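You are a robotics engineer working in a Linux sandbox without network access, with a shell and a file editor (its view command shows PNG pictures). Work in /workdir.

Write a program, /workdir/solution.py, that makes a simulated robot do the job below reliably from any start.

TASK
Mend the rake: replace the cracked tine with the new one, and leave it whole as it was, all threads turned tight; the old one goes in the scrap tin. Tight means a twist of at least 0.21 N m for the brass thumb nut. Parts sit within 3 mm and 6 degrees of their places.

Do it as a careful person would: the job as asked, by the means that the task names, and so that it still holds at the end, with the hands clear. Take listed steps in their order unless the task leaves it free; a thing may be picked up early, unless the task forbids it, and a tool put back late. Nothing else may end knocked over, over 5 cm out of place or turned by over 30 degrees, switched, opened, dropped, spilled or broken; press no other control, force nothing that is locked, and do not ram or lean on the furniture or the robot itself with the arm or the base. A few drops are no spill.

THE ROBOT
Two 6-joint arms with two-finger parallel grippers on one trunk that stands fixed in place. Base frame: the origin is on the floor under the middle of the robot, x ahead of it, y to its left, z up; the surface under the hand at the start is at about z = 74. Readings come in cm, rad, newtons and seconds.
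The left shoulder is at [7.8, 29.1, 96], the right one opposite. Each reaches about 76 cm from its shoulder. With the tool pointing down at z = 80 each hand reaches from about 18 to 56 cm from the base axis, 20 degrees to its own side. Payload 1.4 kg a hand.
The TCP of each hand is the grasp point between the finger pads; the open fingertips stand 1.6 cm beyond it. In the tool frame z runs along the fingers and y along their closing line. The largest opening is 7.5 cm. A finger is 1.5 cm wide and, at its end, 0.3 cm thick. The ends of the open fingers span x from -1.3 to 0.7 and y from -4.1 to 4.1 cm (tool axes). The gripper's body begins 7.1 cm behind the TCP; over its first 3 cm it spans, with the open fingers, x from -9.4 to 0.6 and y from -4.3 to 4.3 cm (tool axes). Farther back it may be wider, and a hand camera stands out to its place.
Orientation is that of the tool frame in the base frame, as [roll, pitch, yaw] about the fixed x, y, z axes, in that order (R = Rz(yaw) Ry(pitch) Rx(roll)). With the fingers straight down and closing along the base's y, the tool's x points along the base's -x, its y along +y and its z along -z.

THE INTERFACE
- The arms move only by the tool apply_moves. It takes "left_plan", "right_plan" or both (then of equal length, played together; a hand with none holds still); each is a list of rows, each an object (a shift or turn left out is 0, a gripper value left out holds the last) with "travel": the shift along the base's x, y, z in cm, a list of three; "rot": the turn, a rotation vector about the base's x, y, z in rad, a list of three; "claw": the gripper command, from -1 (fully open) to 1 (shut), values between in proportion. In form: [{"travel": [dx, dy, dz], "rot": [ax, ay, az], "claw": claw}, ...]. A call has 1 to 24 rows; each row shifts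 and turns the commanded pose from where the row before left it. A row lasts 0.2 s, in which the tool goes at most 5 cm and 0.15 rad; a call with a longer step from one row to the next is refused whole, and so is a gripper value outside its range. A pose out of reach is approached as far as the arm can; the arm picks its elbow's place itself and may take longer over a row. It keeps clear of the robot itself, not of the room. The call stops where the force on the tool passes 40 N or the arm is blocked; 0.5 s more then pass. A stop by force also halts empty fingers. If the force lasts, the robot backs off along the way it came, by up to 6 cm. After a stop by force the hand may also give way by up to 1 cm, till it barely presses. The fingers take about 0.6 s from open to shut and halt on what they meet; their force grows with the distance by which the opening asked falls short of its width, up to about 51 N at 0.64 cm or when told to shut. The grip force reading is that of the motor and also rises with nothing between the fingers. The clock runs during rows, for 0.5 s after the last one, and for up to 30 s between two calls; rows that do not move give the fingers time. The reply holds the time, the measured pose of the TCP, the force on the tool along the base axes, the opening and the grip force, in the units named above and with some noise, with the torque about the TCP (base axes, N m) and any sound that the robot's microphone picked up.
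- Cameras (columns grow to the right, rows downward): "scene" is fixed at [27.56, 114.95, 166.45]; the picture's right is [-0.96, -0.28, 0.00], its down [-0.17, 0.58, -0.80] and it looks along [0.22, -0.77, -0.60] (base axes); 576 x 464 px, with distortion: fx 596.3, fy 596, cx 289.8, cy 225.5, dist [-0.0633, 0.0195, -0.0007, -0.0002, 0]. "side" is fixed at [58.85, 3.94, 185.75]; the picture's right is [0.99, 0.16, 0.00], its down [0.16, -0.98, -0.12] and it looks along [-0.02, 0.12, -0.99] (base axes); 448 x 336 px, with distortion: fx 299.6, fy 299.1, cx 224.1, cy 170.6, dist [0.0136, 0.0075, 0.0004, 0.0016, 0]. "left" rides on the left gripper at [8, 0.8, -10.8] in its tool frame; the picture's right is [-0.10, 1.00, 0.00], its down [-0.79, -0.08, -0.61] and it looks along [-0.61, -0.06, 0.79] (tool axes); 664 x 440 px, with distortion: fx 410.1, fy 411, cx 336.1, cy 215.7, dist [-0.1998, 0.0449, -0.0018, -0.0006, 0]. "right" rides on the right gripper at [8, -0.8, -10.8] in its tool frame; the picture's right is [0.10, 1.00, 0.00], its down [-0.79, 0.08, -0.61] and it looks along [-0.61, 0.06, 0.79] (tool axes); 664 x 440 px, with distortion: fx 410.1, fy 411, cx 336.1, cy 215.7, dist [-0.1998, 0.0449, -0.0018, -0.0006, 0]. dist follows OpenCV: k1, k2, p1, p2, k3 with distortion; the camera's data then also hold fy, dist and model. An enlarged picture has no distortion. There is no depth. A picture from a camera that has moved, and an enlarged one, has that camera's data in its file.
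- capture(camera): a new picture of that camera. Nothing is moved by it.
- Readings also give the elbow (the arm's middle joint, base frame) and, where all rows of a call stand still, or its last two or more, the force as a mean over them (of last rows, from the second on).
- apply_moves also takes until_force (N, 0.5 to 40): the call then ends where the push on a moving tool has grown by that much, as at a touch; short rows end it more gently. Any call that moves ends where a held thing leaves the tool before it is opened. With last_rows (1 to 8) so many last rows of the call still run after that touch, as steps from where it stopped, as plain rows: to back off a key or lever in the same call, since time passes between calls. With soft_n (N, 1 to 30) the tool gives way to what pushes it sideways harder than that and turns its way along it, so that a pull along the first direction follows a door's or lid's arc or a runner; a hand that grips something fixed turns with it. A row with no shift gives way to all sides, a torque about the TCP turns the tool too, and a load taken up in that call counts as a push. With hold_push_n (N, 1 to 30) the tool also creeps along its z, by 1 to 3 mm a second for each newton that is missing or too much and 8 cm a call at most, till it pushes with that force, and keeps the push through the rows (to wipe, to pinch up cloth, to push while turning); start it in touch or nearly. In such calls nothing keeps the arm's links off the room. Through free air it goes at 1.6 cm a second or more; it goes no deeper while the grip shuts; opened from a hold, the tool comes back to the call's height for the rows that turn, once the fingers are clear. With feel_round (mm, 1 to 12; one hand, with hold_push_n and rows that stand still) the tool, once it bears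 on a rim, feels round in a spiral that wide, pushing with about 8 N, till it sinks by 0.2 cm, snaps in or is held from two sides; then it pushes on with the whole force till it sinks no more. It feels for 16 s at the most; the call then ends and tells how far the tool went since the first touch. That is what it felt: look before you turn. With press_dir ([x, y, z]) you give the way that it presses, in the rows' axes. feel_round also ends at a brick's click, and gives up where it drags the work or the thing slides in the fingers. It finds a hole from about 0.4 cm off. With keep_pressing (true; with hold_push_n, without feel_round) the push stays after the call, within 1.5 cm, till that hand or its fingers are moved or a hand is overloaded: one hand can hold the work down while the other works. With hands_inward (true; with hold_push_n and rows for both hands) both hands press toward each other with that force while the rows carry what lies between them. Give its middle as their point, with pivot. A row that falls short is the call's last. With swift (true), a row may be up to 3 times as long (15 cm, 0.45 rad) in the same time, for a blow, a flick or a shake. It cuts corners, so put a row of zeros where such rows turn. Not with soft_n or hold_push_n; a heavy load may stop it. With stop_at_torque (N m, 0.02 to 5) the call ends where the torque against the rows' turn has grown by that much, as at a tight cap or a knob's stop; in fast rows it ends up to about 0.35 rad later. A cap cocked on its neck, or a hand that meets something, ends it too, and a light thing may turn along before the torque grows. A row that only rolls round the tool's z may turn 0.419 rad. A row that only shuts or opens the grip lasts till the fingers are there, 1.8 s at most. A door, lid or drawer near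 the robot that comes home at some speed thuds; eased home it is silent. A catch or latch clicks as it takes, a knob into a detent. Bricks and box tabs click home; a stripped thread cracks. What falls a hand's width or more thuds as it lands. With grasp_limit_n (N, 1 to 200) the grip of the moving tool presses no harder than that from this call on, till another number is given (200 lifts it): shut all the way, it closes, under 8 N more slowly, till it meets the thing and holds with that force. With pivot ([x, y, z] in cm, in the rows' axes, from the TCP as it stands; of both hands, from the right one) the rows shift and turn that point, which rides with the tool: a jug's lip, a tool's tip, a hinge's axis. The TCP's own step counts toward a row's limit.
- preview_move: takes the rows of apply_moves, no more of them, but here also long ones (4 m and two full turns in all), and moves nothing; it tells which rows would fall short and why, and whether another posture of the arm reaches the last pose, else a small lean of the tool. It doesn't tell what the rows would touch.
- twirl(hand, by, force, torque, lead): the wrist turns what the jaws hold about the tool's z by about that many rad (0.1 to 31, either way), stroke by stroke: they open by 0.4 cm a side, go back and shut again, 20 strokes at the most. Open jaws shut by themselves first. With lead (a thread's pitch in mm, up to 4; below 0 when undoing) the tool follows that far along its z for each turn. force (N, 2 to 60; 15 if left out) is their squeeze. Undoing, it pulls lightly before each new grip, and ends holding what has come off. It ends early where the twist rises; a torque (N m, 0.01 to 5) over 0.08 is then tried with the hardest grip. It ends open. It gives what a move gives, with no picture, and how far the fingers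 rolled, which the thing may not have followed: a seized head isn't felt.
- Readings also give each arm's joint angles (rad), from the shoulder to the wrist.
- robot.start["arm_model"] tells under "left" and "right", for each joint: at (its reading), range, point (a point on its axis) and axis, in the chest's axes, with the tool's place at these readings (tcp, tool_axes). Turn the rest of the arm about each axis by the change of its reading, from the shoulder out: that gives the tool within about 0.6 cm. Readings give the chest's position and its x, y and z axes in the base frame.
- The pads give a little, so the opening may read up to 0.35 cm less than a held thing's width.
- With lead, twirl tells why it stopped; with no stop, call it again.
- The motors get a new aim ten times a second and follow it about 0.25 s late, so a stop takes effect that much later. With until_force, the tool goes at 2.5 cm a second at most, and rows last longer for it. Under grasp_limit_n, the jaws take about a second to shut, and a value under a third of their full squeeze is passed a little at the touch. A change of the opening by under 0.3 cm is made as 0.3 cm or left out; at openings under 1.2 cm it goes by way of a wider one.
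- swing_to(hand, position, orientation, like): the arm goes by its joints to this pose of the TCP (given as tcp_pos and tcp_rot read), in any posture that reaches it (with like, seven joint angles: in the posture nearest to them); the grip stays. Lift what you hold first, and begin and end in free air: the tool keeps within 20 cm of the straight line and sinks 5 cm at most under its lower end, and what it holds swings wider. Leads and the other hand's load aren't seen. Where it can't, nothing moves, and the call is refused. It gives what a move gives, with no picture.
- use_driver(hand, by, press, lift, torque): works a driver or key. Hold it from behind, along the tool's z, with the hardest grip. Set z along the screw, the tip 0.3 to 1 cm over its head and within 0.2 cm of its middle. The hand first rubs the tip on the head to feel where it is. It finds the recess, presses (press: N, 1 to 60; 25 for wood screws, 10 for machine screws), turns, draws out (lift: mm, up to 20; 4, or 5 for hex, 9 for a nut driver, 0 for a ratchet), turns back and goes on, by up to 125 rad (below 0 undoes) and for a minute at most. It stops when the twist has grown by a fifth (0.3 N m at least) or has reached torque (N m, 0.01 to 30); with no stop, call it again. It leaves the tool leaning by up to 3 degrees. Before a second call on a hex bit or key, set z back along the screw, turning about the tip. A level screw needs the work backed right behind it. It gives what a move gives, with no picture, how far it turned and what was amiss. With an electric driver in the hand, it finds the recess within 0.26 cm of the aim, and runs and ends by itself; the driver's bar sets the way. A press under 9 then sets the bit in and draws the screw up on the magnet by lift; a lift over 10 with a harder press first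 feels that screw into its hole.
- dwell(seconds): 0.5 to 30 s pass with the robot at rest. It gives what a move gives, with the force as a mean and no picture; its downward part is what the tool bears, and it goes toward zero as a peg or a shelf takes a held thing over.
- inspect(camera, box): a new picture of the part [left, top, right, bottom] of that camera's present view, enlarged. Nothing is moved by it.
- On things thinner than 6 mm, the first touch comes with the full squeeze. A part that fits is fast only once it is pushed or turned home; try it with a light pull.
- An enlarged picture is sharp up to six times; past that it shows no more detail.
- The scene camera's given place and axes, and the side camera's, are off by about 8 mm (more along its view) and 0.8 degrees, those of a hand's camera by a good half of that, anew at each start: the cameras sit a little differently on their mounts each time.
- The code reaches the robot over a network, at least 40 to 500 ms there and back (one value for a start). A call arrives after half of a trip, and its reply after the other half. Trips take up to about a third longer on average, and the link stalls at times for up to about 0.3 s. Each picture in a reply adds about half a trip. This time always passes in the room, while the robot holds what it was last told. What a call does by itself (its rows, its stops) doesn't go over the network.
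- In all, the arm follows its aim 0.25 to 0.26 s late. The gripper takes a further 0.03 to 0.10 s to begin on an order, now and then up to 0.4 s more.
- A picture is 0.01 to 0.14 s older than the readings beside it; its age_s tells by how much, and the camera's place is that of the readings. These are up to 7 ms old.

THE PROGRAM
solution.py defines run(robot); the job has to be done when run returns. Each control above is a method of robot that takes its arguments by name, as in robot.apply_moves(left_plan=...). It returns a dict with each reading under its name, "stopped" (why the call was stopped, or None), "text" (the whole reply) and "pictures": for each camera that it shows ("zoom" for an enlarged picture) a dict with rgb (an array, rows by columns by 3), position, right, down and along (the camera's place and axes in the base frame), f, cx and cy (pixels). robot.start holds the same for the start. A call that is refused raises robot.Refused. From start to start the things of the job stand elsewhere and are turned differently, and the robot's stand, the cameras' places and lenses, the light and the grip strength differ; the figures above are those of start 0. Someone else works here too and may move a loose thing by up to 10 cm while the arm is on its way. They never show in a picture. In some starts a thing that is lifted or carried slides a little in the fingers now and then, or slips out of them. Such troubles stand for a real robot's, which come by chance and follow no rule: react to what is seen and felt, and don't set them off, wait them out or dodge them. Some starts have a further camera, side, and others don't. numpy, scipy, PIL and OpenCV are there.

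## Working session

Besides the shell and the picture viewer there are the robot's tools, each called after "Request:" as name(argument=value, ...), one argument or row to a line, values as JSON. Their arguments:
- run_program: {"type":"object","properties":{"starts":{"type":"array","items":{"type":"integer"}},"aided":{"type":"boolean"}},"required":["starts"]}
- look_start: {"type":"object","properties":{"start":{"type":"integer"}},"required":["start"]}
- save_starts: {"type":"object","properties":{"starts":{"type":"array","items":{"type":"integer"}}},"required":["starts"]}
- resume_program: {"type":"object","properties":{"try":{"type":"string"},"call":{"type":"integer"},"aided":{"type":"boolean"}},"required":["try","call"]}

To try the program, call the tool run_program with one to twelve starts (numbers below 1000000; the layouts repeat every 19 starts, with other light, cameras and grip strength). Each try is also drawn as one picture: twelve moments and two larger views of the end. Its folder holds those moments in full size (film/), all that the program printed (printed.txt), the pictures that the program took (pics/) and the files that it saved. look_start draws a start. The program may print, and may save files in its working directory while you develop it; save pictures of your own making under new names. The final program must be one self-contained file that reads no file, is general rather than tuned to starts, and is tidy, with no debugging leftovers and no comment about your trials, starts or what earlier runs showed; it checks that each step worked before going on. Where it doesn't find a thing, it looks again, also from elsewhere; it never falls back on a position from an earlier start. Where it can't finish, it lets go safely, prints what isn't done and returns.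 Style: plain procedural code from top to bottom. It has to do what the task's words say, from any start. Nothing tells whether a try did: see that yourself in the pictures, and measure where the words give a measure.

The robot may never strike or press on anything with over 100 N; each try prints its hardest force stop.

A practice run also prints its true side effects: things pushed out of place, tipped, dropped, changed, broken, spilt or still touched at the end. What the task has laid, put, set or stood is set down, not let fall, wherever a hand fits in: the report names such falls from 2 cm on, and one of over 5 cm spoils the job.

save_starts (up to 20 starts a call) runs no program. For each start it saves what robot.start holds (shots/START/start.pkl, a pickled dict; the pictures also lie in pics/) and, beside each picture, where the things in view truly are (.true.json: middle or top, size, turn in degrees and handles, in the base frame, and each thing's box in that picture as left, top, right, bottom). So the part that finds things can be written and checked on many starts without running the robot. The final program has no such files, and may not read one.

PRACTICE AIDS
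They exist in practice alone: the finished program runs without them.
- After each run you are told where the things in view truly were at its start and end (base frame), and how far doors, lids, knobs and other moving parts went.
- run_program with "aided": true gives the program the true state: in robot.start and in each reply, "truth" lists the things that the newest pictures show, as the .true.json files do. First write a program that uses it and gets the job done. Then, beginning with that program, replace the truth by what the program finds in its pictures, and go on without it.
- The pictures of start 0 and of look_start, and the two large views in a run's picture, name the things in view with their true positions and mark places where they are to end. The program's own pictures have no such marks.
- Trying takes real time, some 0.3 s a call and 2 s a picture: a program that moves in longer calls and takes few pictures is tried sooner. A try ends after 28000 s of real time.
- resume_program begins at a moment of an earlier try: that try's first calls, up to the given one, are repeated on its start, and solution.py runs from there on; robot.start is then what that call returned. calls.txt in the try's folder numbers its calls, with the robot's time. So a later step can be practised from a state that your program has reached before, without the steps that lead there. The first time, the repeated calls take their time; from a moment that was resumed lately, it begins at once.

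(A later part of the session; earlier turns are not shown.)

```bash
cd /workdir && cat src/e_job.py
```

```text
# ---------------------------------------------------------------- taking and placing

# Where to try next when a part catches on a rim: along the camera's line of sight, and across it.
ASIDES = [(0, 0), (-0.15, 0), (0.15, 0), (0, 0.15), (0, -0.15), (-0.25, 0.2), (0.25, -0.2), (-0.25, -0.2), (0.25, 0.2)]


def backed(T):
    return T @ frame((0, 0, -4))


def reach_for(hand, thing, way):
    """Brings the open fingers round the thing; way is the tool's pose in its axes."""
    play(hand, [claw(thing["open"])])
    travel(hand, backed(thing["T"] @ way))
    locate(hand)
    if not look_again(hand, thing):
        raise Trouble("the %s is not where it was" % thing["name"])
    goal = thing["T"] @ way
    home_in(hand, backed(goal), within=0.15, tries=5)
    shift(hand, 4 * goal[:3, 2], 0.7)
    home_in(hand, goal)
    show(hand, 'reached', thing['name'], miss(hand, goal, np.zeros(3)), off_truth(thing))  #DBG


def grip(hand, thing):
    play(hand, [claw(thing["shut"])], grasp_limit_n=200)
    if abs(opening(hand) - thing["width"]) > 0.4:
        thing["place"] = "lost"
        play(hand, [claw(thing["open"])])
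        raise Trouble("the fingers missed the %s" % thing["name"])


def note_grip(hand, thing):
    """Records how the thing lies between the fingers, which have centred it and squared it up."""
    T = inv(tool(hand)) @ thing["T"]
    at = carry(T, thing["middle"]) * (1, 0, 1)
    tilt = np.degrees(np.arctan2(T[0, 2], T[2, 2]))
    thing.update(place=hand, grip=frame(at) @ tip(tilt) @ frame(np.negative(thing["middle"])))


def lift(hand, height):
    """Raises the load straight up, in steps that make good what it pulls the tool aside."""
    thing, goal = held(hand), raised(tool(hand), height)
    for _ in range(int(height) + 8):
        x = difference(tool(hand), goal)
        if x[2] < 0.25:
            return
        steer(hand, np.r_[0.8 * x[:2], min(1.0, x[2] + 0.15), 0.5 * x[3:]])
        show(hand, '  lift', x[:3], np.degrees(x[3:]), off_truth(held(hand)))  #DBG
    let_go(hand)
    raise Trouble("the %s does not come up" % thing["name"])


def rise_needed(thing):
    """How far the thing has to be lifted to be free of what is round it."""
    sideways, upward = off_seat(thing)
    return max(2.3, thing["clear"] - upward if sideways < thing["play"] else 0)


def take(thing):
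    """Picks the thing up with the hand and the grip that suit it best, if possible one that also suits its seat."""
    ways = [(cost, angle, way) for angle in thing["spins"] for cost, way in thing["grips"]]
    poses = [thing["T"] @ spin(angle) @ way for cost, angle, way in ways]
    ways, poses = zip(*[(way, T) for way, T in zip(ways, poses) if T[2, 2] < -0.4 and abs(T[2, 1]) < 0.75])
    costs = [way[0] + 10 * max(0, abs(T[2, 1]) - 0.09) for way, T in zip(ways, poses)]
    options = [[T, backed(T), raised(T, rise_needed(thing))] for T in poses]
    at_seat = [[raised(thing["seat"] @ way[2], height) for height in (0.4, thing["clear"])] for way in ways]
    choice = (choose(thing["hands"], costs, np.hstack([options, at_seat]), thing["open"], thing, 0.45)
              or choose(thing["hands"], costs, options, thing["open"], thing, 0.45))
    if not choice:
        thing["place"] = "lost"
        raise Trouble("no hand gets hold of the %s" % thing["name"])
    hand, (cost, angle, way) = choice[0], ways[choice[1]]
    dbg('take', thing['name'], hand, cost, angles(poses[choice[1]]))  #DBG
    thing["T"] = thing["T"] @ spin(angle)
    reach_for(hand, thing, way)
    grip(hand, thing)
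    note_grip(hand, thing)
    lift(hand, rise_needed(thing))


def let_go(hand):
    """Opens the fingers, draws them back and looks where the thing has come to rest."""
    thing = held(hand)
    relax(hand)
    thing.update(place="lost", T=tool(hand) @ thing["grip"])
    show(hand, 'letting go', off_truth(thing))  #DBG
    play(hand, [claw(thing["open"])] + STILL)
    shift(hand, -4.5 * tool(hand)[:3, 2])
    if not look_again(hand, thing):
        find(thing)
    show(hand, 'let go', thing['place'], off_truth(thing))  #DBG


def put_down(hand, spot):
    """Lays the load down about along the spot's x axis, as near to its best way of lying as the hand can bring it."""
    thing = held(hand)
    costs, lays = zip(*[(cost + 3 * askew + abs(roll) / 25, spot @ at_rest(thing, heading, sign * tilt) @ spin(roll))
                        for heading, askew in zip(thing["spins"], np.abs(np.sin(np.radians(thing["spins"]))))
                        for tilt, cost in thing["lays"].items() for sign in (-1, 1)
                        for roll in (range(-30, 31, 15) if thing["spins"] is ROUND else [0]) if askew < 0.55])
    options = [[T, backed(T), raised(T, 4)] for T in lays @ inv(thing["grip"])]
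    choice = choose([hand], costs, options, thing["open"], thing, 0.8)
    if not choice:
        raise Trouble("the hand cannot put the %s down there" % thing["name"])
    T = lays[choice[1]]
    dbg('lay', costs[choice[1]], angles(options[choice[1]][0]))  #DBG
    travel(hand, raised(T, 4) @ inv(thing["grip"]))
    look_at_load(hand)
    home_in(hand, raised(T, 3.5) @ inv(thing["grip"]), within=0.3, angle=0.06, tries=4)
    lower(hand, T @ inv(thing["grip"]), carry(thing["grip"], thing["middle"]))
    let_go(hand)


def put_aside(thing):
    """Puts the thing that a hand holds on the bench; the bar hides the bench from the hand, so it keeps its spot."""
    hand = thing["place"]
    if thing["spins"] is ROUND and (S["troubles"] or "spot" not in thing):
        thing["spot"] = free_spot(hand, thing)
    put_down(hand, thing["spot"])


def in_front(by):
    return -by * S["rake"][:3, 0]


def seat_for(hand):
    """The load's seat, turned so that the hand can bring it there and see the rake meanwhile; None if it can't."""
    thing = held(hand)
    seats = [thing["seat"] @ spin(angle) for angle in thing["spins"]]
    options = [[frame(aside) @ T @ inv(thing["grip"]) for aside in (0.4 * UP, thing["clear"] * UP,
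                                                                   thing["clear"] * UP + in_front(4.5))] for T in seats]
    costs = [3 * np.arccos(np.clip(poses[0][:3, 1] @ S["rake"][:3, 1], -1, 1)) for poses in options]
    choice = choose([hand], costs, options, thing["open"], thing, 0.3)
    return choice and seats[choice[1]]


def fetch(thing):
    """Gets the thing into a hand that can bring it to its seat, if need be by laying it down and gripping it anew."""
    for _ in range(4):
        if thing["place"] not in HANDS:
            take(thing)
        hand = thing["place"]
        T = seat_for(hand)
        if T is not None:
            return hand, T
        put_aside(thing)
    raise Trouble("the %s cannot be turned the right way" % thing["name"])


def hover(hand, T, angle):
    """Looks how the load lies in the fingers and brings it to the pose T; tells whether it was made out."""
    thing, seen = held(hand), look_at_load(hand)
    show(hand, 'hover', seen, off_truth(thing))  #DBG
    home_in(hand, T @ inv(thing["grip"]), thing["grip"][:3, 3], angle=angle)
    return seen


def line_up(hand, T, angle):
    """Brings the load to the pose T over the rake, by way of a place in front of it that gives a good view."""
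    thing, before = held(hand), frame(in_front(4.5)) @ T
    travel(hand, before @ inv(thing["grip"]))
    locate(hand)
    if not hover(hand, before, angle):
        put_aside(thing)
        raise Trouble("the %s does not lie in the fingers as it should" % thing["name"])
    shift(hand, -in_front(4.5))
    locate(hand)
    hover(hand, T, angle)


def sink_in(hand, T, enough, angle):
    """Lowers the load to within that much of its pose T; where it catches, lifts it and tries a little aside."""
    thing = held(hand)
    for n, aside in enumerate(ASIDES):
        across = tool(hand)[:3, 1]
        aim = frame(aside[0] * np.cross(across, UP) + aside[1] * across) @ T
        if n:
            lift(hand, 0.9)
            hover(hand, raised(aim, left + 0.6), angle)
        left = lower(hand, aim @ inv(thing["grip"]), thing["grip"][:3, 3], fine=True)
        show(hand, 'sunk', aside, left, miss(hand, T @ inv(thing['grip']), thing['grip'][:3, 3]), off_truth(thing))  #DBG
        if left < enough:
            return
    raise Trouble("the %s does not go into its place" % thing["name"])


def put_on(thing, height, enough, angle=0.02):
    """Fetches the thing and sets it on the rake, at that height over its seat."""
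    hand, T = fetch(thing)
    dbg('put on', thing['name'], hand, angles(T @ inv(thing['grip'])))  #DBG
    line_up(hand, raised(T, thing["clear"] - 0.2), angle)
    sink_in(hand, raised(T, height), enough, angle)
    let_go(hand)
    if thing["place"] != "rake":
        raise Trouble("the %s has not stayed on the rake" % thing["name"])


def take_off(thing, loosen=take):
    """Gets the thing off the rake, or off whatever it has fallen on, and onto the bench."""
    if thing["place"] not in HANDS and middle(thing)[2] > BENCH + thing["middle"][2] + 0.8:
        thing["spot"] = free_spot(thing["hands"][0], thing)
        (loosen if thing["place"] == "rake" else take)(thing)
    if thing["place"] in HANDS:
        put_aside(thing)


# ---------------------------------------------------------------- the nuts

# Twist (N m) to aim for, and the least that will do: the 0.21 asked for plus the wrist's friction in the reading.
TWIST, LEAST_TWIST = 0.46, 0.36


def sweep(hand, nut, way):
    """The longest run of headings through which the hand, holding it that way, can turn the nut on its stud."""
    yaws = np.arange(-140, 141, 7)
    poses = np.array([nut["seat"] @ spin(yaw) @ way for yaw in yaws])
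    margins, points = np.minimum(solve(hand, poses)[1], solve(hand, backed(poses))[1]), obstacles(nut)
    good = {yaw: margin > 0.1 and clearance(hand_model(nut["open"]), [raised(T, 0.3)], points, BENCH) > 0.3
            for yaw, T, margin in zip(yaws, poses, margins)}
    run = max((list(run) for fine, run in groupby(yaws, good.get) if fine), key=len, default=[])
    spare = max(0, len(run) - 17) // 2
    return run[spare:len(run) - spare]


def reach_round(nut, clockwise):
    """Brings a hand round the nut on its stud; gives the hand, its grip and the headings of its strokes."""
    plans = [(hand, lean, sweep(hand, nut, nut_way(lean))) for hand in HANDS for lean in (20, 25, 30)]
    hand, lean, yaws = max(plans, key=lambda plan: len(plan[2]) - plan[1] / 4)
    if len(yaws) < 6:
        raise Trouble("no hand can turn the %s" % nut["name"])
    dbg('strokes', hand, lean, yaws[0], yaws[-1])  #DBG
    nut["T"] = raised(nut["seat"], off_seat(nut)[1])
    reach_for(hand, nut, spin(min(yaws, key=abs)) @ nut_way(lean))
    gauge(hand, nut)
    return hand, nut_way(lean), yaws[::-1] if clockwise else yaws


def gauge(hand, nut):
    """Measures how high the nut stands on its stud."""
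    locate(hand)
    T = measure(hand, nut, [nut["T"]], [0.1, 0.1, 0.4, 0.03, 0.03, 0.02], 0.5)
    if T is None:
        nut["place"] = "lost"
        raise Trouble("the %s is not on its stud" % nut["name"])
    nut.update(place="rake", T=raised(nut["seat"], max(0, T[2, 3] - nut["seat"][2, 3])))
    dbg('   gauge', T[:3, 3] - nut['seat'][:3, 3], off_truth(nut))  #DBG
    return off_seat(nut)[1]


def arc(hand, nut, way, to):
    """Poses, as they will be read, that lead round the nut's axis from the commanded heading to that one."""
    turn = inv(nut["T"]) @ offset(S["aim"][hand], S["error"][hand]) @ inv(way)
    now = np.degrees(np.arctan2(turn[1, 0], turn[0, 0]))
    yaws = np.linspace(now, to, int(abs(to - now) / 7.5) + 2)
    return as_read(hand, [nut["T"] @ spin(yaw) @ way for yaw in yaws])


def stroke(hand, nut, way, yaw):
    return rows_along(arc(hand, nut, way, yaw))


def swing_back(hand, nut, way, yaw):
    """Opens the fingers and turns them back to that heading, raised so that their tips clear the keeper bar."""
    poses = arc(hand, nut, way, yaw)
    play(hand, rows_along([S["aim"][hand], poses[0]]) + [claw(nut["open"])]
         + rows_along([poses[0], *raised(poses, 0.55), raised(poses[-1], 0.15)]) + STILL)


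def grip_nut(hand, nut, way, yaw):
    home_in(hand, nut["T"] @ spin(yaw) @ way, within=0.15, angle=0.05, tries=4)
    grip(hand, nut)


def comes_up(hand):
    """Pulls lightly on what the fingers hold and tells whether it is free."""
    before, pull = reading(hand)[2, 3], (2.4 - lead(hand)[2]) * UP
    play(hand, rows_along([np.eye(4), frame(pull)], 0.7) + STILL)
    rise = reading(hand)[2, 3] - before
    dbg('     pull', rise)  #DBG
    if rise < 0.55:
        shift(hand, -pull)
    return rise >= 0.55


def unscrew(nut):
    hand, way, yaws = reach_round(nut, clockwise=False)
    for n in range(60):
        swing_back(hand, nut, way, yaws[0])
        if n % 4 == 3:
            gauge(hand, nut)
        grip_nut(hand, nut, way, yaws[0])
        note_grip(hand, nut)
        nut["place"] = "rake"
        play(hand, stroke(hand, nut, way, yaws[-1]))
        show(hand, ' stroke %d' % n, off_truth(nut))  #DBG
        if off_seat(nut)[1] > THREAD - 0.3 and comes_up(hand):
            nut.update(place=hand, T=tool(hand) @ nut["grip"])
            return lift(hand, nut["clear"] - off_seat(nut)[1])
    raise Trouble("the %s does not come off" % nut["name"])


def pull_tight(hand, nut, way, yaws):
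    """Turns the gripped nut on in small steps till it is tight; gives the greatest twist that was read."""
    twist = 0.0
    for yaw in np.arange(yaws[0], max(yaws[-1], yaws[0] - 45), -4)[1:]:
        twist = max(twist, play(hand, stroke(hand, nut, way, yaw) + 2 * STILL)[hand + "_torque"][2])
        show(hand, '  tighten', yaw, twist)  #DBG
        if twist > TWIST:
            break
    return twist


def screw_down(nut):
    """Turns the nut down its stud and pulls it tight; tells whether it went down."""
    hand, way, yaws = reach_round(nut, clockwise=True)
    heights, snug, twists = [], False, []
    for n in range(60):
        swing_back(hand, nut, way, yaws[0])
        heights.append(gauge(hand, nut) if n % 3 == 2 or snug else off_seat(nut)[1])
        down = heights[-1] < 0.3
        tight = down and max(twists, default=0) > (TWIST if len(twists) < 4 else LEAST_TWIST)
        if tight or (not down and n >= 12 and heights[-12] - heights[-1] < 0.1):
            dbg('tight', twists, heights[-1], off_truth(nut))  #DBG
            shift(hand, 3 * UP)
            return tight
        grip_nut(hand, nut, way, yaws[0])
        if snug and down:
            twists.append(pull_tight(hand, nut, way, yaws))
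        else:
            if heights[-1] > THREAD - 0.1:
                steer(hand, np.r_[0, 0, -0.7 - lead(hand)[2], 0, 0, 0])
            snug = play(hand, stroke(hand, nut, way, yaws[-1]), stop_at_torque=0.2)["stopped"]
        show(hand, ' stroke %d' % n, off_truth(nut))  #DBG
    raise Trouble("the %s does not get tight" % nut["name"])


def put_nut_on(nut):
    if S["troubles"] and not any(seated(other) for other in S["nuts"]):
        visit(S["bar"], HANDS)
        if not seated(S["bar"]):
            take_off(nut, unscrew)
        put_bar_on(S["bar"])
    if nut["place"] != "rake":
        put_on(nut, THREAD, 0.25)
    keep()  #DBG
    if not screw_down(nut):
        unscrew(nut)
        raise Trouble("the %s does not go down its stud" % nut["name"])


# ---------------------------------------------------------------- the tines and the keeper bar

def in_tin(tine, tin):
    return tine["place"] == "loose" and (np.abs(carry(inv(tin["T"]), middle(tine))) < (7, 4, 2.5)).all()


def scrap(tine, tin):
    if tine["place"] == "rake":
        check_tines()
    if not in_tin(tine, tin):
        if tine["place"] not in HANDS:
            take(tine)
        hand = tine["place"]
        visit(tin, [hand])
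        put_down(hand, raised(tin["T"], 0.4))
    for thing in (tine, tin):
        visit(thing, nearer_first(middle(thing)))
    if not in_tin(tine, tin):
        raise Trouble("the cracked tine is not in the tin")


def set_tines():
    """Sees to it that a sound tine stands straight in each hole."""
    for tine in sorted(S["tines"], key=lambda tine: (tine["place"] not in HANDS, tine["place"] != "rake")):
        if tine["colour"] == "orange" and not seated(tine):
            put_on(tine, 0, 0.5)
    check_tines()
    if not all(seated(tine) for tine in S["tines"] if tine["colour"] == "orange"):
        raise Trouble("not every tine stands straight")


def put_bar_on(bar):
    if S["troubles"] and not seated(bar):
        take_off(bar)
        check_tines()
        set_tines()
    if not seated(bar):
        put_on(bar, 0, 0.5, 0.008)
    if not seated(bar):
        raise Trouble("the keeper bar is not down on its seat")
    bar["T"] = bar["seat"]


# ---------------------------------------------------------------- the job

def survey():
    S["rake"], S["things"] = None, []
    find_rake()
    S["bar"] = add_thing("keeper bar", dict(BAR, hands=HANDS, aside=(-14, 10, 0)), BAR_SEAT)
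    S["nuts"] = [add_thing(hands[0] + " nut", dict(NUT, hands=hands, aside=(-9, seat[1, 3], 0)), seat)
                 for hands, seat in zip((HANDS[::-1], HANDS), NUT_SEATS)]
    tine = dict(TINE, hands=HANDS[::-1], aside=(-17, -12, 0))
    S["tines"] = [add_thing("tine", tine, seat) for seat in TINE_SEATS]
    cracked = np.flatnonzero(~orange_tines())
    if len(cracked) != 1:
        raise Trouble("it is not clear which tine is cracked")
    S["cracked tine"] = S["tines"][cracked[0]]
    S["cracked tine"].update(CRACKED_TINE, name="cracked tine")
    S["tines"].append(add_thing("new tine", tine, TINE_SEATS[cracked[0]], "lost"))
    find_block(find(S["tines"][-1]), S["tines"][-1])
    S["tin"] = add_thing("scrap tin", TIN)
    find(S["tin"])


def check_result():
    if not orange_tines().all():
        raise Trouble("not every hole has its tine")
    for thing in [S["bar"], *S["nuts"]]:
        if not (look_again(S["busy"], thing) and seated(thing)):
            raise Trouble("the %s is not seen in its place" % thing["name"])
    scrap(S["cracked tine"], S["tin"])


def back_off():
    """Gets the hand that was at work, and what it holds, clear of the rake."""
    hand = S["busy"]
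    thing = held(hand)
    if thing:
        thing["T"] = tool(hand) @ thing["grip"]
        return lift(hand, rise_needed(thing))
    if S["now"][hand + "_finger_force"] > 10:
        play(hand, [claw(opening(hand) + 1.0)])
    shift(hand, -3 * tool(hand)[:3, 2])


def attempt(step, tries=8):
    """Does the step, and after a trouble takes stock and goes on with it; gives the last trouble if it fails."""
    for S["troubles"] in range(tries):
        try:
            if S["troubles"]:
                back_off()
                find_lost()
            return step()
        except Trouble as trouble:
            last = trouble
            dbg('TROUBLE', trouble); on_trouble()  #DBG
    return last


def withdraw():
    for hand in HANDS:
        if held(hand):
            put_aside(held(hand))
    for hand in HANDS:
        park(hand)


def begin(robot):
    start = robot.start
    S.update(robot=robot, now=start, rake=None, things=[], busy="right", dice=np.random.default_rng(1),
             aim={}, arm={}, mount={}, camera={}, lens={})
    S["fixed cameras"] = [camera for camera in start["pictures"] if camera not in HANDS]
    for hand in HANDS:
        pic = start["pictures"][hand]
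        S["aim"][hand], S["arm"][hand] = reading(hand), arm_of(start, hand)
        S["mount"][hand] = S["camera"][hand] = inv(reading(hand)) @ camera_pose(pic)
        S["lens"][hand] = make_view(pic, np.eye(4))
    note_errors()


def run(robot):
    steps = [("find the rake, the new tine and the tin", survey),
             ("take the right nut off", lambda: take_off(S["nuts"][0], unscrew)),
             ("take the left nut off", lambda: take_off(S["nuts"][1], unscrew)),
             ("take the keeper bar off", lambda: take_off(S["bar"])),
             ("put the cracked tine in the tin", lambda: scrap(S["cracked tine"], S["tin"])),
             ("set the new tine in", set_tines),
             ("put the keeper bar back", lambda: put_bar_on(S["bar"])),
             ("screw the left nut tight", lambda: put_nut_on(S["nuts"][1])),
             ("screw the right nut tight", lambda: put_nut_on(S["nuts"][0])),
             ("check the result", check_result)]
    begin(robot)
    for n, (what, step) in enumerate(steps):
        if skip_step(n, what): continue  #DBG
        trouble = attempt(step)
        if trouble:
            print("Not done (%s): %s." % (trouble, "; ".join(what for what, step in steps[n:])))
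            break
    trouble = attempt(withdraw, 3)
    if trouble:
        print("The hands are not clear (%s)." % trouble)
```

```bash
cd /workdir && cat src/0_head.py src/b_things.py src/c_arm.py
```

```text
"""Mends the rake: nuts and keeper bar off, cracked tine into the tin, new tine in, bar and nuts back on.

Lengths are in cm; poses are 4 x 4 matrices, in the base frame unless said otherwise.
"""
from functools import lru_cache
from itertools import combinations, groupby

import cv2
import numpy as np
from scipy.spatial import ConvexHull
from scipy.spatial.transform import Rotation

# ---------------------------------------------------------------- geometry



# ---------------------------------------------------------------- the rake, its parts and the hand

BENCH = 74.0
# In the rake's own axes: the origin on the bench under the head's middle, x along the handle.
HOLES = [2.8 * k for k in range(-2, 3)]
STUDS = [-10.0, 10.0]
TINE_SEATS = [frame((0, y, 1.8)) for y in HOLES]
BAR_SEAT = frame((0, 0, 3.5)) @ spin(-90)
NUT_SEATS = [frame((0, y, 4.3)) for y in STUDS]
THREAD = 0.8  # how far a nut travels on its stud

HEAD = [box((-1.9, 1.9), (-12, 12), (1.02, 3.0), "green"),
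        box((1.9, 9), (-1.4, 1.4), (1, 3.3), "green", False), box((9, 33), (-1.6, 1.6), (1, 4.4), "any", False),
        box((-4, 4), (-14, 14), (0, 1.01), "wood", False)]
HEAD += [lathe([(0.36, 1.02), (0.36, 1.1), (0.22, 1.25)], "steel", x, y) for x in (-2.8, 2.8) for y in (-12.8, 12.8)]
HEAD += [lathe([(0.47, 3.0), (0.47, 3.01)], "dark", 0, y) for y in HOLES]
HEAD += [lathe([(0.9, 3.0), (0.9, 3.5)], "green", 0, y) for y in STUDS]
HEAD += [lathe([(0.395, 3.5), (0.395, 5.44), (0.3, 5.6)], "steel", 0, y) for y in STUDS]


def tine_model(colour):
    return [lathe([(0.55, 1.7), (0.54, 5.22), (0.265, 7.82), (0.12, 7.99)], colour),
            lathe([(0.95, 1.2), (0.95, 1.7)], colour), lathe([(0.32, 0.02), (0.455, 0.18), (0.455, 1.2)], colour)]


def tin_model():
    half = [(7.45, -3.2), (7.45, 3.2), (7.1, 3.85), (6.45, 4.2), (-6.45, 4.2), (-7.1, 3.85)]
    rim = np.vstack([half, np.negative(half)])
    section = [(0, 3.0), (0.25, 3.0), (0.3, 0.0), (0.55, 0.0)]
    walls = [solid([(*(p - inset * np.sign(p)), z) for p in pair for inset, z in section], "red")
             for pair in zip(rim, np.roll(rim, 1, 0))]
    return walls + [solid([(*(p - 0.3 * np.sign(p)), z) for p in rim for z in (0, 0.4)], "red")]


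def nut_way(lean):
    return grasp_pose((0, 0, 1.2), 0, lean, (-0.2, 0, 1.1))


# Each kind of thing is gripped across its y axis, and has:
#   area     what it may cover in a picture (cm2)
#   merit    how well its outline has to match
#   spins    the turns about its z axis that leave it alike
#   rests    the tilts and rolls (degrees) at which it may come to lie
#   lays     the tilts at which it may be put down, with their costs
#   grips    the tool's poses on it, with their costs
#   open, shut, width   the openings to ask for round it and on it, and the one to expect when it is held
#   play, clear   how far it can be off its seat on the rake sideways, and how far it has to rise to come free
ROUND = range(0, 360, 10)
NUT = dict(model=[lathe([(0.9, 0.0), (0.9, 0.7)], "brass"), lathe([(1.47, 0.7), (1.47, 1.61), (1.38, 1.7)], "brass"),
                  lathe([(0.425, 1.7), (0.425, 1.71)], "dark"), lathe([(0.425, -0.01), (0.425, 0.0)], "dark")],
           colour="brass", middle=(0, 0, 1.1), area=(1.5, 16), merit=0.7, spins=ROUND,
           rests=[(tilt, 0) for tilt in (0, 25, 50, 90, 125, 155, 180)],
           lays={0: 0, 12: 2, 24: 4, 50: 9, 90: 11, 100: 12},
           grips=[(abs(lean - 20) / 10, nut_way(lean)) for lean in range(-160, 200, 10)],
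           open=3.9, shut=2.05, width=2.88, play=0.35, clear=2.3)
BAR = dict(model=[box((-12, 12), (-1.6, 1.6), (0, 0.78), "any"), box((-12, 12), (-1.6, 1.6), (0.78, 0.8), "steel")]
           + [lathe([(0.65, 0.8), (0.65, 0.81)], "any", x, 0) for x in HOLES]
           + [lathe([(0.5, 0.8), (0.5, 0.81)], "any", x, 0) for x in STUDS],
           colour="grey", middle=(0, 0, 0.4), area=(12, 170), merit=0.62, spins=(0, 180),
           rests=[(0, 0), (12, 0), (25, 0), (0, 30), (0, 60)], lays={0: 0, 6: 3},
           grips=[(abs(lean - 28) / 10 + abs(x) + cost, grasp_pose((x, 0, 0.4), 0, lean, (0, 0, depth)))
                  for lean in range(-12, 60, 8) for x in (-4, -2, 0, 2, 4) for cost, depth in ((0, 1.4), (1.5, 1.55))],
           open=4.8, shut=2.3, width=3.15, play=1.2, clear=7.3)
TINE = dict(model=tine_model("orange"), colour="orange", middle=(0, 0, 3.7), area=(2, 20), merit=0.62, spins=ROUND,
            rests=[(tilt, 0) for tilt in (0, 25, 55, 75, 96, 115)], lays={96: 0, 80: 1.5, 68: 3, 56: 4, 45: 5, 30: 7},
            grips=[(abs(lean - 45) / 10 + cost, grasp_pose((0, 0, 4.8), 0, lean, pad)) for lean in range(-123, 146, 6)
                   for cost, pad in ((0, (-0.3, 0, 0.6)), (0.5, (-0.1, 0, 1.1)))],
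            open=2.4, shut=0.0, width=1.0, play=1.6, clear=2.3)
CRACKED_TINE = dict(TINE, model=tine_model("grey"), colour="grey", merit=0.6)
TIN = dict(model=tin_model(), colour="red", middle=(0, 0, 1.5), area=(30, 220), merit=0.37, spins=(0, 180),
           rests=[(0, 0)])
BLOCK = dict(model=[box((-2.3, 17.3), (-2.5, 2.5), (0, 2), "wood")], colour="wood")

# A finger's cross-sections from its tip back: z, front x, back x, thickness.
FINGER = [(1.6, 0.42, -0.34, 0.22), (1.48, 0.63, -0.6, 0.25), (1.11, 0.57, -1.01, 0.38), (-0.94, 0.56, -2.57, 0.73),
          (-2.1, 0.61, -3.64, 1.13), (-4.2, 0.6, -5.4, 2.06)]
PALM = box((-9.4, 0.8), (-6.2, 6.2), (-10, -4.0), "finger", False)


@lru_cache(None)
def fingers(width, margin=0.0):
    solids = []
    for side in (-1, 1):
        cuts = [[(x, side * (width / 2 + y), z + margin) for x, y in
                 [(front + margin, -margin), (front + margin, thick + margin), (back - margin, -margin),
                  (back - margin, min(thick, 0.4) + margin)]] for z, front, back, thick in FINGER]
        solids += [solid(sum(cuts[a:b], []), "finger") for a, b in ((0, 3), (2, 4), (3, 5), (4, 6))]
    return solids


@lru_cache(None)
def hand_model(width):
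    """Fingers, their bases, the gripper's body, the wrist, and the camera on its stalk."""
    boxes = [((back, 0.7), (side * width / 2, side * (width / 2 + 2.1)), (-7.1, end))
             for side in (-1, 1) for back, end in ((-6.0, -4.2), (-9.4, -5.5))]
    boxes += [((-9.4, 0.7), (-4.5, 4.5), (-10, -7.1)), ((-7.4, -1.4), (-3, 3), (-22, -10)),
              ((-2, 7), (-1.5, 1.5), (-13.2, -11.6)), ((6.8, 10.2), (-2, 2), (-14, -10.6))]
    return fingers(width) + [box(*sides, "finger") for sides in boxes]


# What is known so far. Each thing has a pose T and a place: "rake", "loose", "lost", or the hand that holds it.
S = {}


class Trouble(Exception):
    """Something has not gone as it should."""


def add_thing(name, kind, seat=None, place="rake"):
    seat = None if seat is None else S["rake"] @ seat
    S["things"].append(dict(kind, name=name, seat=seat, T=seat if place == "rake" else None, place=place))
    return S["things"][-1]


def middle(thing):
    return carry(thing["T"], thing["middle"])


def off_seat(thing):
    """How far the thing's middle is from its place on the rake: sideways and upward."""
    way = middle(thing) - carry(thing["seat"], thing["middle"])
    return np.linalg.norm(way[:2]), way[2]


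def seated(thing):
    return thing["place"] == "rake" and off_seat(thing)[1] < 0.35 and thing["T"][2, 2] > np.cos(np.radians(4))


def note_pose(thing, T):
    """Records where the thing has been seen at rest."""
    thing.update(T=T, place="loose")
    if thing["seat"] is not None:
        sideways, upward = off_seat(thing)
        if sideways < thing["play"] and -0.6 < upward < thing["clear"] and T[2, 2] > 0.85:
            thing["place"] = "rake"


def at_rest(thing, heading, tilt, roll=0):
    """The thing's pose at those angles with its middle over the origin and its lowest point level with it."""
    R = spin(heading) @ tip(tilt) @ frame(turn=(np.radians(roll), 0, 0))
    return frame(-np.r_[carry(R, thing["middle"])[:2], carry(R, corners(thing["model"]))[:, 2].min()]) @ R


def held(hand):
    return next((thing for thing in S["things"] if thing["place"] == hand), None)


def bodies(but=None):
    """The rake and the things at rest whose poses are known."""
    rake = [] if S["rake"] is None else [(HEAD, S["rake"])]
    return rake + [(t["model"], t["T"]) for t in S["things"] if t["place"] in ("rake", "loose") and t is not but]


# ---------------------------------------------------------------- where the hands truly are

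HANDS = ("left", "right")
SIDE = {"left": 1, "right": -1}
# The readings miss the tool's true pose by offsets (cm, rad) of these sizes: lasting and passing ones in the joints,
# one in the place taken for the rake, and one in the camera's seat. Each sight of the rake tells more about them.
OFFSETS = np.repeat([0.027, 0.003, 0.8, 0.009, 0.1, 0.005], [6, 6, 3, 3, 3, 3])
PASSING = np.arange(24) // 6 == 1


def arm_of(start, hand):
    model = start["arm_model"][hand]
    real = np.flatnonzero(np.any(model["axis"], axis=1))
    chest, T = frame(start["chest position"]), frame(model["tcp"])
    chest[:3, :3], T[:3, :3] = (Rotation.from_matrix(np.transpose(axes)).as_matrix()
                                for axes in (start["chest axes"], model["tool_axes"]))
    low, high = np.array(model["range"])[real].T
    low[[2, 4]] = 0.68, 0.2  # with its elbow straighter, the arm reads its own friction as a great force
    return dict(real=real, at=np.array(model["at"])[real], low=low, high=high, tool=chest @ T,
                axis=unit(np.array(model["axis"])[real]) @ chest[:3, :3].T, point=carry(chest, model["point"])[real],
                offsets=np.zeros(24), doubt=np.diag(OFFSETS ** 2), sighted=np.zeros(6))


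def arm_poses(arm, joints):
    """For rows of joint angles: the tool's poses, the joints' axes and points on them."""
    T = np.tile(np.eye(4), (len(joints), 1, 1))
    axes, points = [], []
    for axis, point, angle in zip(arm["axis"], arm["point"], (joints - arm["at"]).T):
        axes.append(T[:, :3, :3] @ axis)
        points.append(T[:, :3, :3] @ point + T[:, :3, 3])
        link = np.tile(np.eye(4), (len(joints), 1, 1))
        link[:, :3, :3] = Rotation.from_rotvec(np.outer(angle, axis)).as_matrix()
        link[:, :3, 3] = point - link[:, :3, :3] @ point
        T = T @ link
    return T @ arm["tool"], np.stack(axes, 1), np.stack(points, 1)


def solve(hand, poses):
    """Joint angles for the poses, and how far (rad) they keep from their limits: below zero is out of reach."""
    arm, poses = S["arm"][hand], offset(poses, -S["error"][hand])
    joints = np.tile(np.r_[arm["at"][:-1], 0], (len(poses), 1))
    for _ in range(25):
        T, axes, points = arm_poses(arm, joints)
        left = np.c_[(poses - T)[:, :3, 3] / 25, turn_of(poses @ inv(T))]
        J = np.concatenate([np.cross(axes, T[:, None, :3, 3] - points) / 25, axes], 2)
        change = np.linalg.solve(J @ J.transpose(0, 2, 1) + 0.003 * np.eye(6), J @ left[..., None])[..., 0]
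        joints = np.clip(joints + np.clip(change, -0.4, 0.4), arm["low"], arm["high"])
    return joints, np.minimum(joints - arm["low"], arm["high"] - joints).min(1) - 5 * np.linalg.norm(left, axis=1)


def levers(arm, joints):
    """For rows of joint angles: how each of the offsets shifts and turns the tool."""
    T, axes, points = arm_poses(arm, joints)
    at, own = T[:, None, :3, 3], T[:, :3, :3].transpose(0, 2, 1)
    none, fixed = 0 * own, 0 * own + np.eye(3)
    shifts = [np.cross(axes, at - points)] * 2 + [fixed, np.cross(fixed, at - (45, 0, BENCH)), own, none]
    return np.dstack([np.hstack(shifts), np.hstack([axes, axes, none, fixed, none, own])])


def errors(hand, joints):
    return S["arm"][hand]["offsets"] @ levers(S["arm"][hand], joints)


def joint_angles(hand):
    return np.array(S["now"][hand + "_joint angles"])[S["arm"][hand]["real"]]


def note_errors():
    S["error"] = {hand: errors(hand, joint_angles(hand)[None])[0] for hand in HANDS}


def lapse(hand):
    """Forgets the passing offsets, the more the farther the arm has moved since its last sight of the rake."""
    arm, joints = S["arm"][hand], joint_angles(hand)
    kept = np.where(PASSING, 0.9 * np.exp(-8 * np.sum((joints - arm["sighted"]) ** 2)), 1)
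    arm.update(offsets=kept * arm["offsets"], sighted=joints,
               doubt=np.outer(kept, kept) * arm["doubt"] + np.diag((1 - kept ** 2) * OFFSETS ** 2))
    note_errors()


def learn(hand, joints, change, info):
    """Takes in that the tool's error at these joint angles was seen to differ by that much, with that certainty."""
    arm = S["arm"][hand]
    lever = levers(arm, joints[None])[0]
    link = arm["doubt"] @ lever
    arm["offsets"] = arm["offsets"] + link @ np.linalg.solve(lever.T @ link, change)
    arm["doubt"] = arm["doubt"] - link @ np.linalg.solve(np.eye(6) + info @ lever.T @ link, info @ link.T)
    note_errors()


def reading(hand):
    T = frame(S["now"][hand + "_tcp_pos"])
    T[:3, :3] = Rotation.from_euler("xyz", S["now"][hand + "_tcp_rot"]).as_matrix()
    return T


def tool(hand):
    return offset(reading(hand), S["error"][hand])


def as_read(hand, poses):
    """What the readings will be with the tool truly at these poses."""
    return offset(poses, -errors(hand, solve(hand, poses)[0]))


# ---------------------------------------------------------------- moving the arms

FRICTION = np.array([0.1, 0.1, 0.25])
MOST_LEAD = np.array([0.5, 0.5, 1.6, 0.03, 0.03, 0.03])
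STILL = [{}, {}]


def call(name, **arguments):
    try:
        reply = getattr(S["robot"], name)(**arguments)
    except S["robot"].Refused as refusal:
        raise Trouble(str(refusal))
    if "left_tcp_pos" in reply:
        S["now"] = reply
        note_errors()
    return reply


def opening(hand):
    return S["now"][hand + "_grip_width"]


def lead(hand):
    """How far the commanded pose lies ahead of the tool."""
    return difference(reading(hand), S["aim"][hand])


def claw(width):
    return {"claw": float(np.clip(1 - width / 3.75, -1, 1))}


def rows_along(poses, step=2.5, turn=0.14):
    rows = []
    for A, B in zip(poses, poses[1:]):
        x = difference(A, B)
        n = int(max(np.linalg.norm(x[:3]) / step, np.linalg.norm(x[3:]) / turn)) + 1
        rows += [{"travel": x[:3] / n, "rot": x[3:] / n}] * n
    return rows


def play(hand, rows, **options):
    """Runs the rows, keeps track of the commanded pose, and notices a stop or a lost load."""
    steps = np.array([[*row.get("travel", (0, 0, 0)), *row.get("rot", (0, 0, 0))] for row in rows], float)
    grain = np.repeat([0.01, 0.001], 3)
    steps = np.diff((steps.cumsum(0) / grain).round() * grain, axis=0, prepend=0).round(3)
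    rows = [dict(row, travel=step[:3].tolist(), rot=step[3:].tolist()) for row, step in zip(rows, steps)]
    for i in range(0, len(rows), 24):
        reply = call("apply_moves", **{hand + "_plan": rows[i:i + 24]}, **options)
        for step in steps[i:i + 24]:
            S["aim"][hand] = offset(S["aim"][hand], step)
        short = "out of reach" in reply["text"]
        if reply["stopped"] or short:
            S["aim"][hand] = reading(hand)
        thing = held(hand)
        if thing and opening(hand) < thing["shut"] + 0.3:
            thing.update(place="lost", T=tool(hand) @ thing["grip"])
            raise Trouble("the %s slipped out of the fingers" % thing["name"])
        if reply["stopped"] and "stop_at_torque" in options:
            break
        if reply["stopped"] or short:
            raise Trouble(reply["stopped"] or "a pose was out of reach")
    return reply


def move(hand, *poses, step=2.5):
    play(hand, rows_along([S["aim"][hand], *as_read(hand, poses)], step))


def shift(hand, by, step=1.0):
    play(hand, rows_along([np.eye(4), frame(by)], step))


def steer(hand, x):
    """Moves the commanded pose on by the offset x, but never far ahead of the tool."""
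    ahead = np.clip(lead(hand) + x, -MOST_LEAD - abs(x), MOST_LEAD + abs(x))
    play(hand, rows_along([S["aim"][hand], offset(reading(hand), ahead)], 0.6, 0.05) + STILL)


def miss(hand, T, point):
    return carry(T, point) - carry(tool(hand), point)


def home_in(hand, T, point=(0, 0, 0), within=0.08, angle=0.02, tries=10):
    """Creeps on against the joints' friction till the point (tool axes) is where the pose T has it."""
    before = np.full(3, np.inf)
    for n in range(tries):
        way, turn = miss(hand, T, point), turn_of(T @ inv(tool(hand)))
        turn *= np.linalg.norm(turn) > angle and n < tries - 3
        off = np.abs(way) > within * np.array([1, 1, 1.5])
        off[2] &= way[2] > 0 or lead(hand)[2] > -0.7
        if not off.any() and not turn.any():
            break
        stuck = off & (np.abs(way - before) < 0.3 * np.abs(way))
        push = 0.8 * way * (1, 1, off[2]) + stuck * np.sign(way) * FRICTION - np.cross(turn, tool(hand)[:3, :3] @ point)
        steer(hand, np.r_[push, turn])
        before = way
        show(hand, '     home', miss(hand, T, point), np.degrees(turn))  #DBG
    if np.linalg.norm(miss(hand, T, point)) > 1.0:
        raise Trouble("the hand did not get to its place")


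def lower(hand, T, point, push=0.6, fine=False):
    """Lowers the point (tool axes) toward its place at T till the tool lags by push; gives the height left."""
    lag = -0.8
    for _ in range(50):
        way, turn = miss(hand, T, point), turn_of(T @ inv(tool(hand)))
        if lag > push or way[2] > 1.0:
            break
        step = 0.25 if fine and lag < 0.2 and lag > -0.1 else np.clip(-way[2] / 3, 0.4, 0.9)
        steer(hand, np.r_[0.7 * way[:2] * (lag < 0.2), -step, 0.4 * turn])
        sunk = miss(hand, T, point)[2] - way[2]
        lag = 0 if sunk > 0.6 * step else lag + step - sunk
        show(hand, '    lower', step, sunk, lag, miss(hand, T, point))  #DBG
    return -miss(hand, T, point)[2]


def relax(hand):
    """Takes the pressure off whatever the tool bears on."""
    play(hand, rows_along([S["aim"][hand], reading(hand)], 0.6))


# ---------------------------------------------------------------- reach and clearance

def obstacles(but=None):
    return np.vstack([np.zeros(3)] + [carry(T, skin(s)) for solids, T in bodies(but) for s in solids])


def clearance(solids, poses, points, floor):
    """The least gap that the solids keep at these poses from the points, the robot's stand and (thrice) the floor."""
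    gap, own = 3.0, corners(solids)
    for T in poses:
        near, ends = carry(inv(T), points), carry(T, own)
        near = near[((near > own.min(0) - gap) & (near < own.max(0) + gap)).all(1)]
        gap = min(gap, 3 * (ends[:, 2].min() - floor), np.maximum(ends[:, 0] - 18.5, ends[:, 2] - 91).min())
        for s in solids:
            close = near[((near - s["middle"]) ** 2).sum(1) < (s["radius"] + 1.5) ** 2]
            gap = distance(s, close).min(initial=gap)
    return gap


def choose(hands, costs, poses, width, but=None, room=1.0):
    """The best hand and option, or None. Each option has a cost and a few poses to reach in the clear.

    After a trouble the costs are shuffled a little, so that another way gets its turn.
    """
    if not len(poses):
        return None
    poses, points, ranked, best = np.array(poses), obstacles(but), [], None
    costs = costs + 0.7 * S["troubles"] * S["dice"].random(len(costs))
    for rank, hand in enumerate(hands):
        margins = solve(hand, poses.reshape(-1, 4, 4))[1].reshape(len(poses), -1).min(1)
        ranked += [(cost + 2 * rank + 15 * max(0, 0.25 - margin), hand, n)
                   for n, (cost, margin) in enumerate(zip(costs, margins)) if margin > 0.04]
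    for cost, hand, n in sorted(ranked):
        if best and cost >= best[0]:
            break
        gap = clearance(hand_model(round(width, 1)), poses[n], points, BENCH - 0.35)
        cost += 8 * max(0, room - gap)
        if gap > 0.05 and (not best or cost < best[0]):
            best = cost, hand, n
    return best and best[1:]


def rest_pose(hand):
    return grasp_pose((30, 38 * SIDE[hand], 94), -15 * SIDE[hand], 10)


def glide(hand, goal):
    """Goes to the goal by an even turn of the joints, as low as the things in between allow."""
    start, thing, points = tool(hand), held(hand), obstacles()
    solids = hand_model(round(opening(hand), 1)) + (placed(thing["model"], thing["grip"]) if thing else [])
    lowest, routes = min(start[2, 3], goal[2, 3]), []
    for level in lowest + np.array([0, 1, 2, 3, 4.5, 6, 8, 10, 12, 15, 18]):
        ends = [raised(T, max(0, level - T[2, 3])) for T in (start, goal)]
        joints = solve(hand, ends)[0]
        joints = np.linspace(*joints, int(np.abs(joints[1] - joints[0]).max() / 0.045) + 3)
        route = offset(arm_poses(S["arm"][hand], joints)[0], errors(hand, joints))
        routes.append((clearance(solids, route, points, BENCH + 2.3), route))
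        if routes[-1][0] > 1.2:
            break
    route = max(routes, key=lambda r: r[0])[1]
    sag = np.clip(lead(hand)[2], 0, 1.2) if thing else 0
    move(hand, *raised(np.array([*route, goal]), sag), step=2.5 if thing else 4)


def park(hand):
    if np.linalg.norm(miss(hand, rest_pose(hand), np.zeros(3))) > 5:
        glide(hand, rest_pose(hand))


def travel(hand, goal):
    park(HANDS[1 - HANDS.index(hand)])
    S["busy"] = hand
    glide(hand, goal)
```

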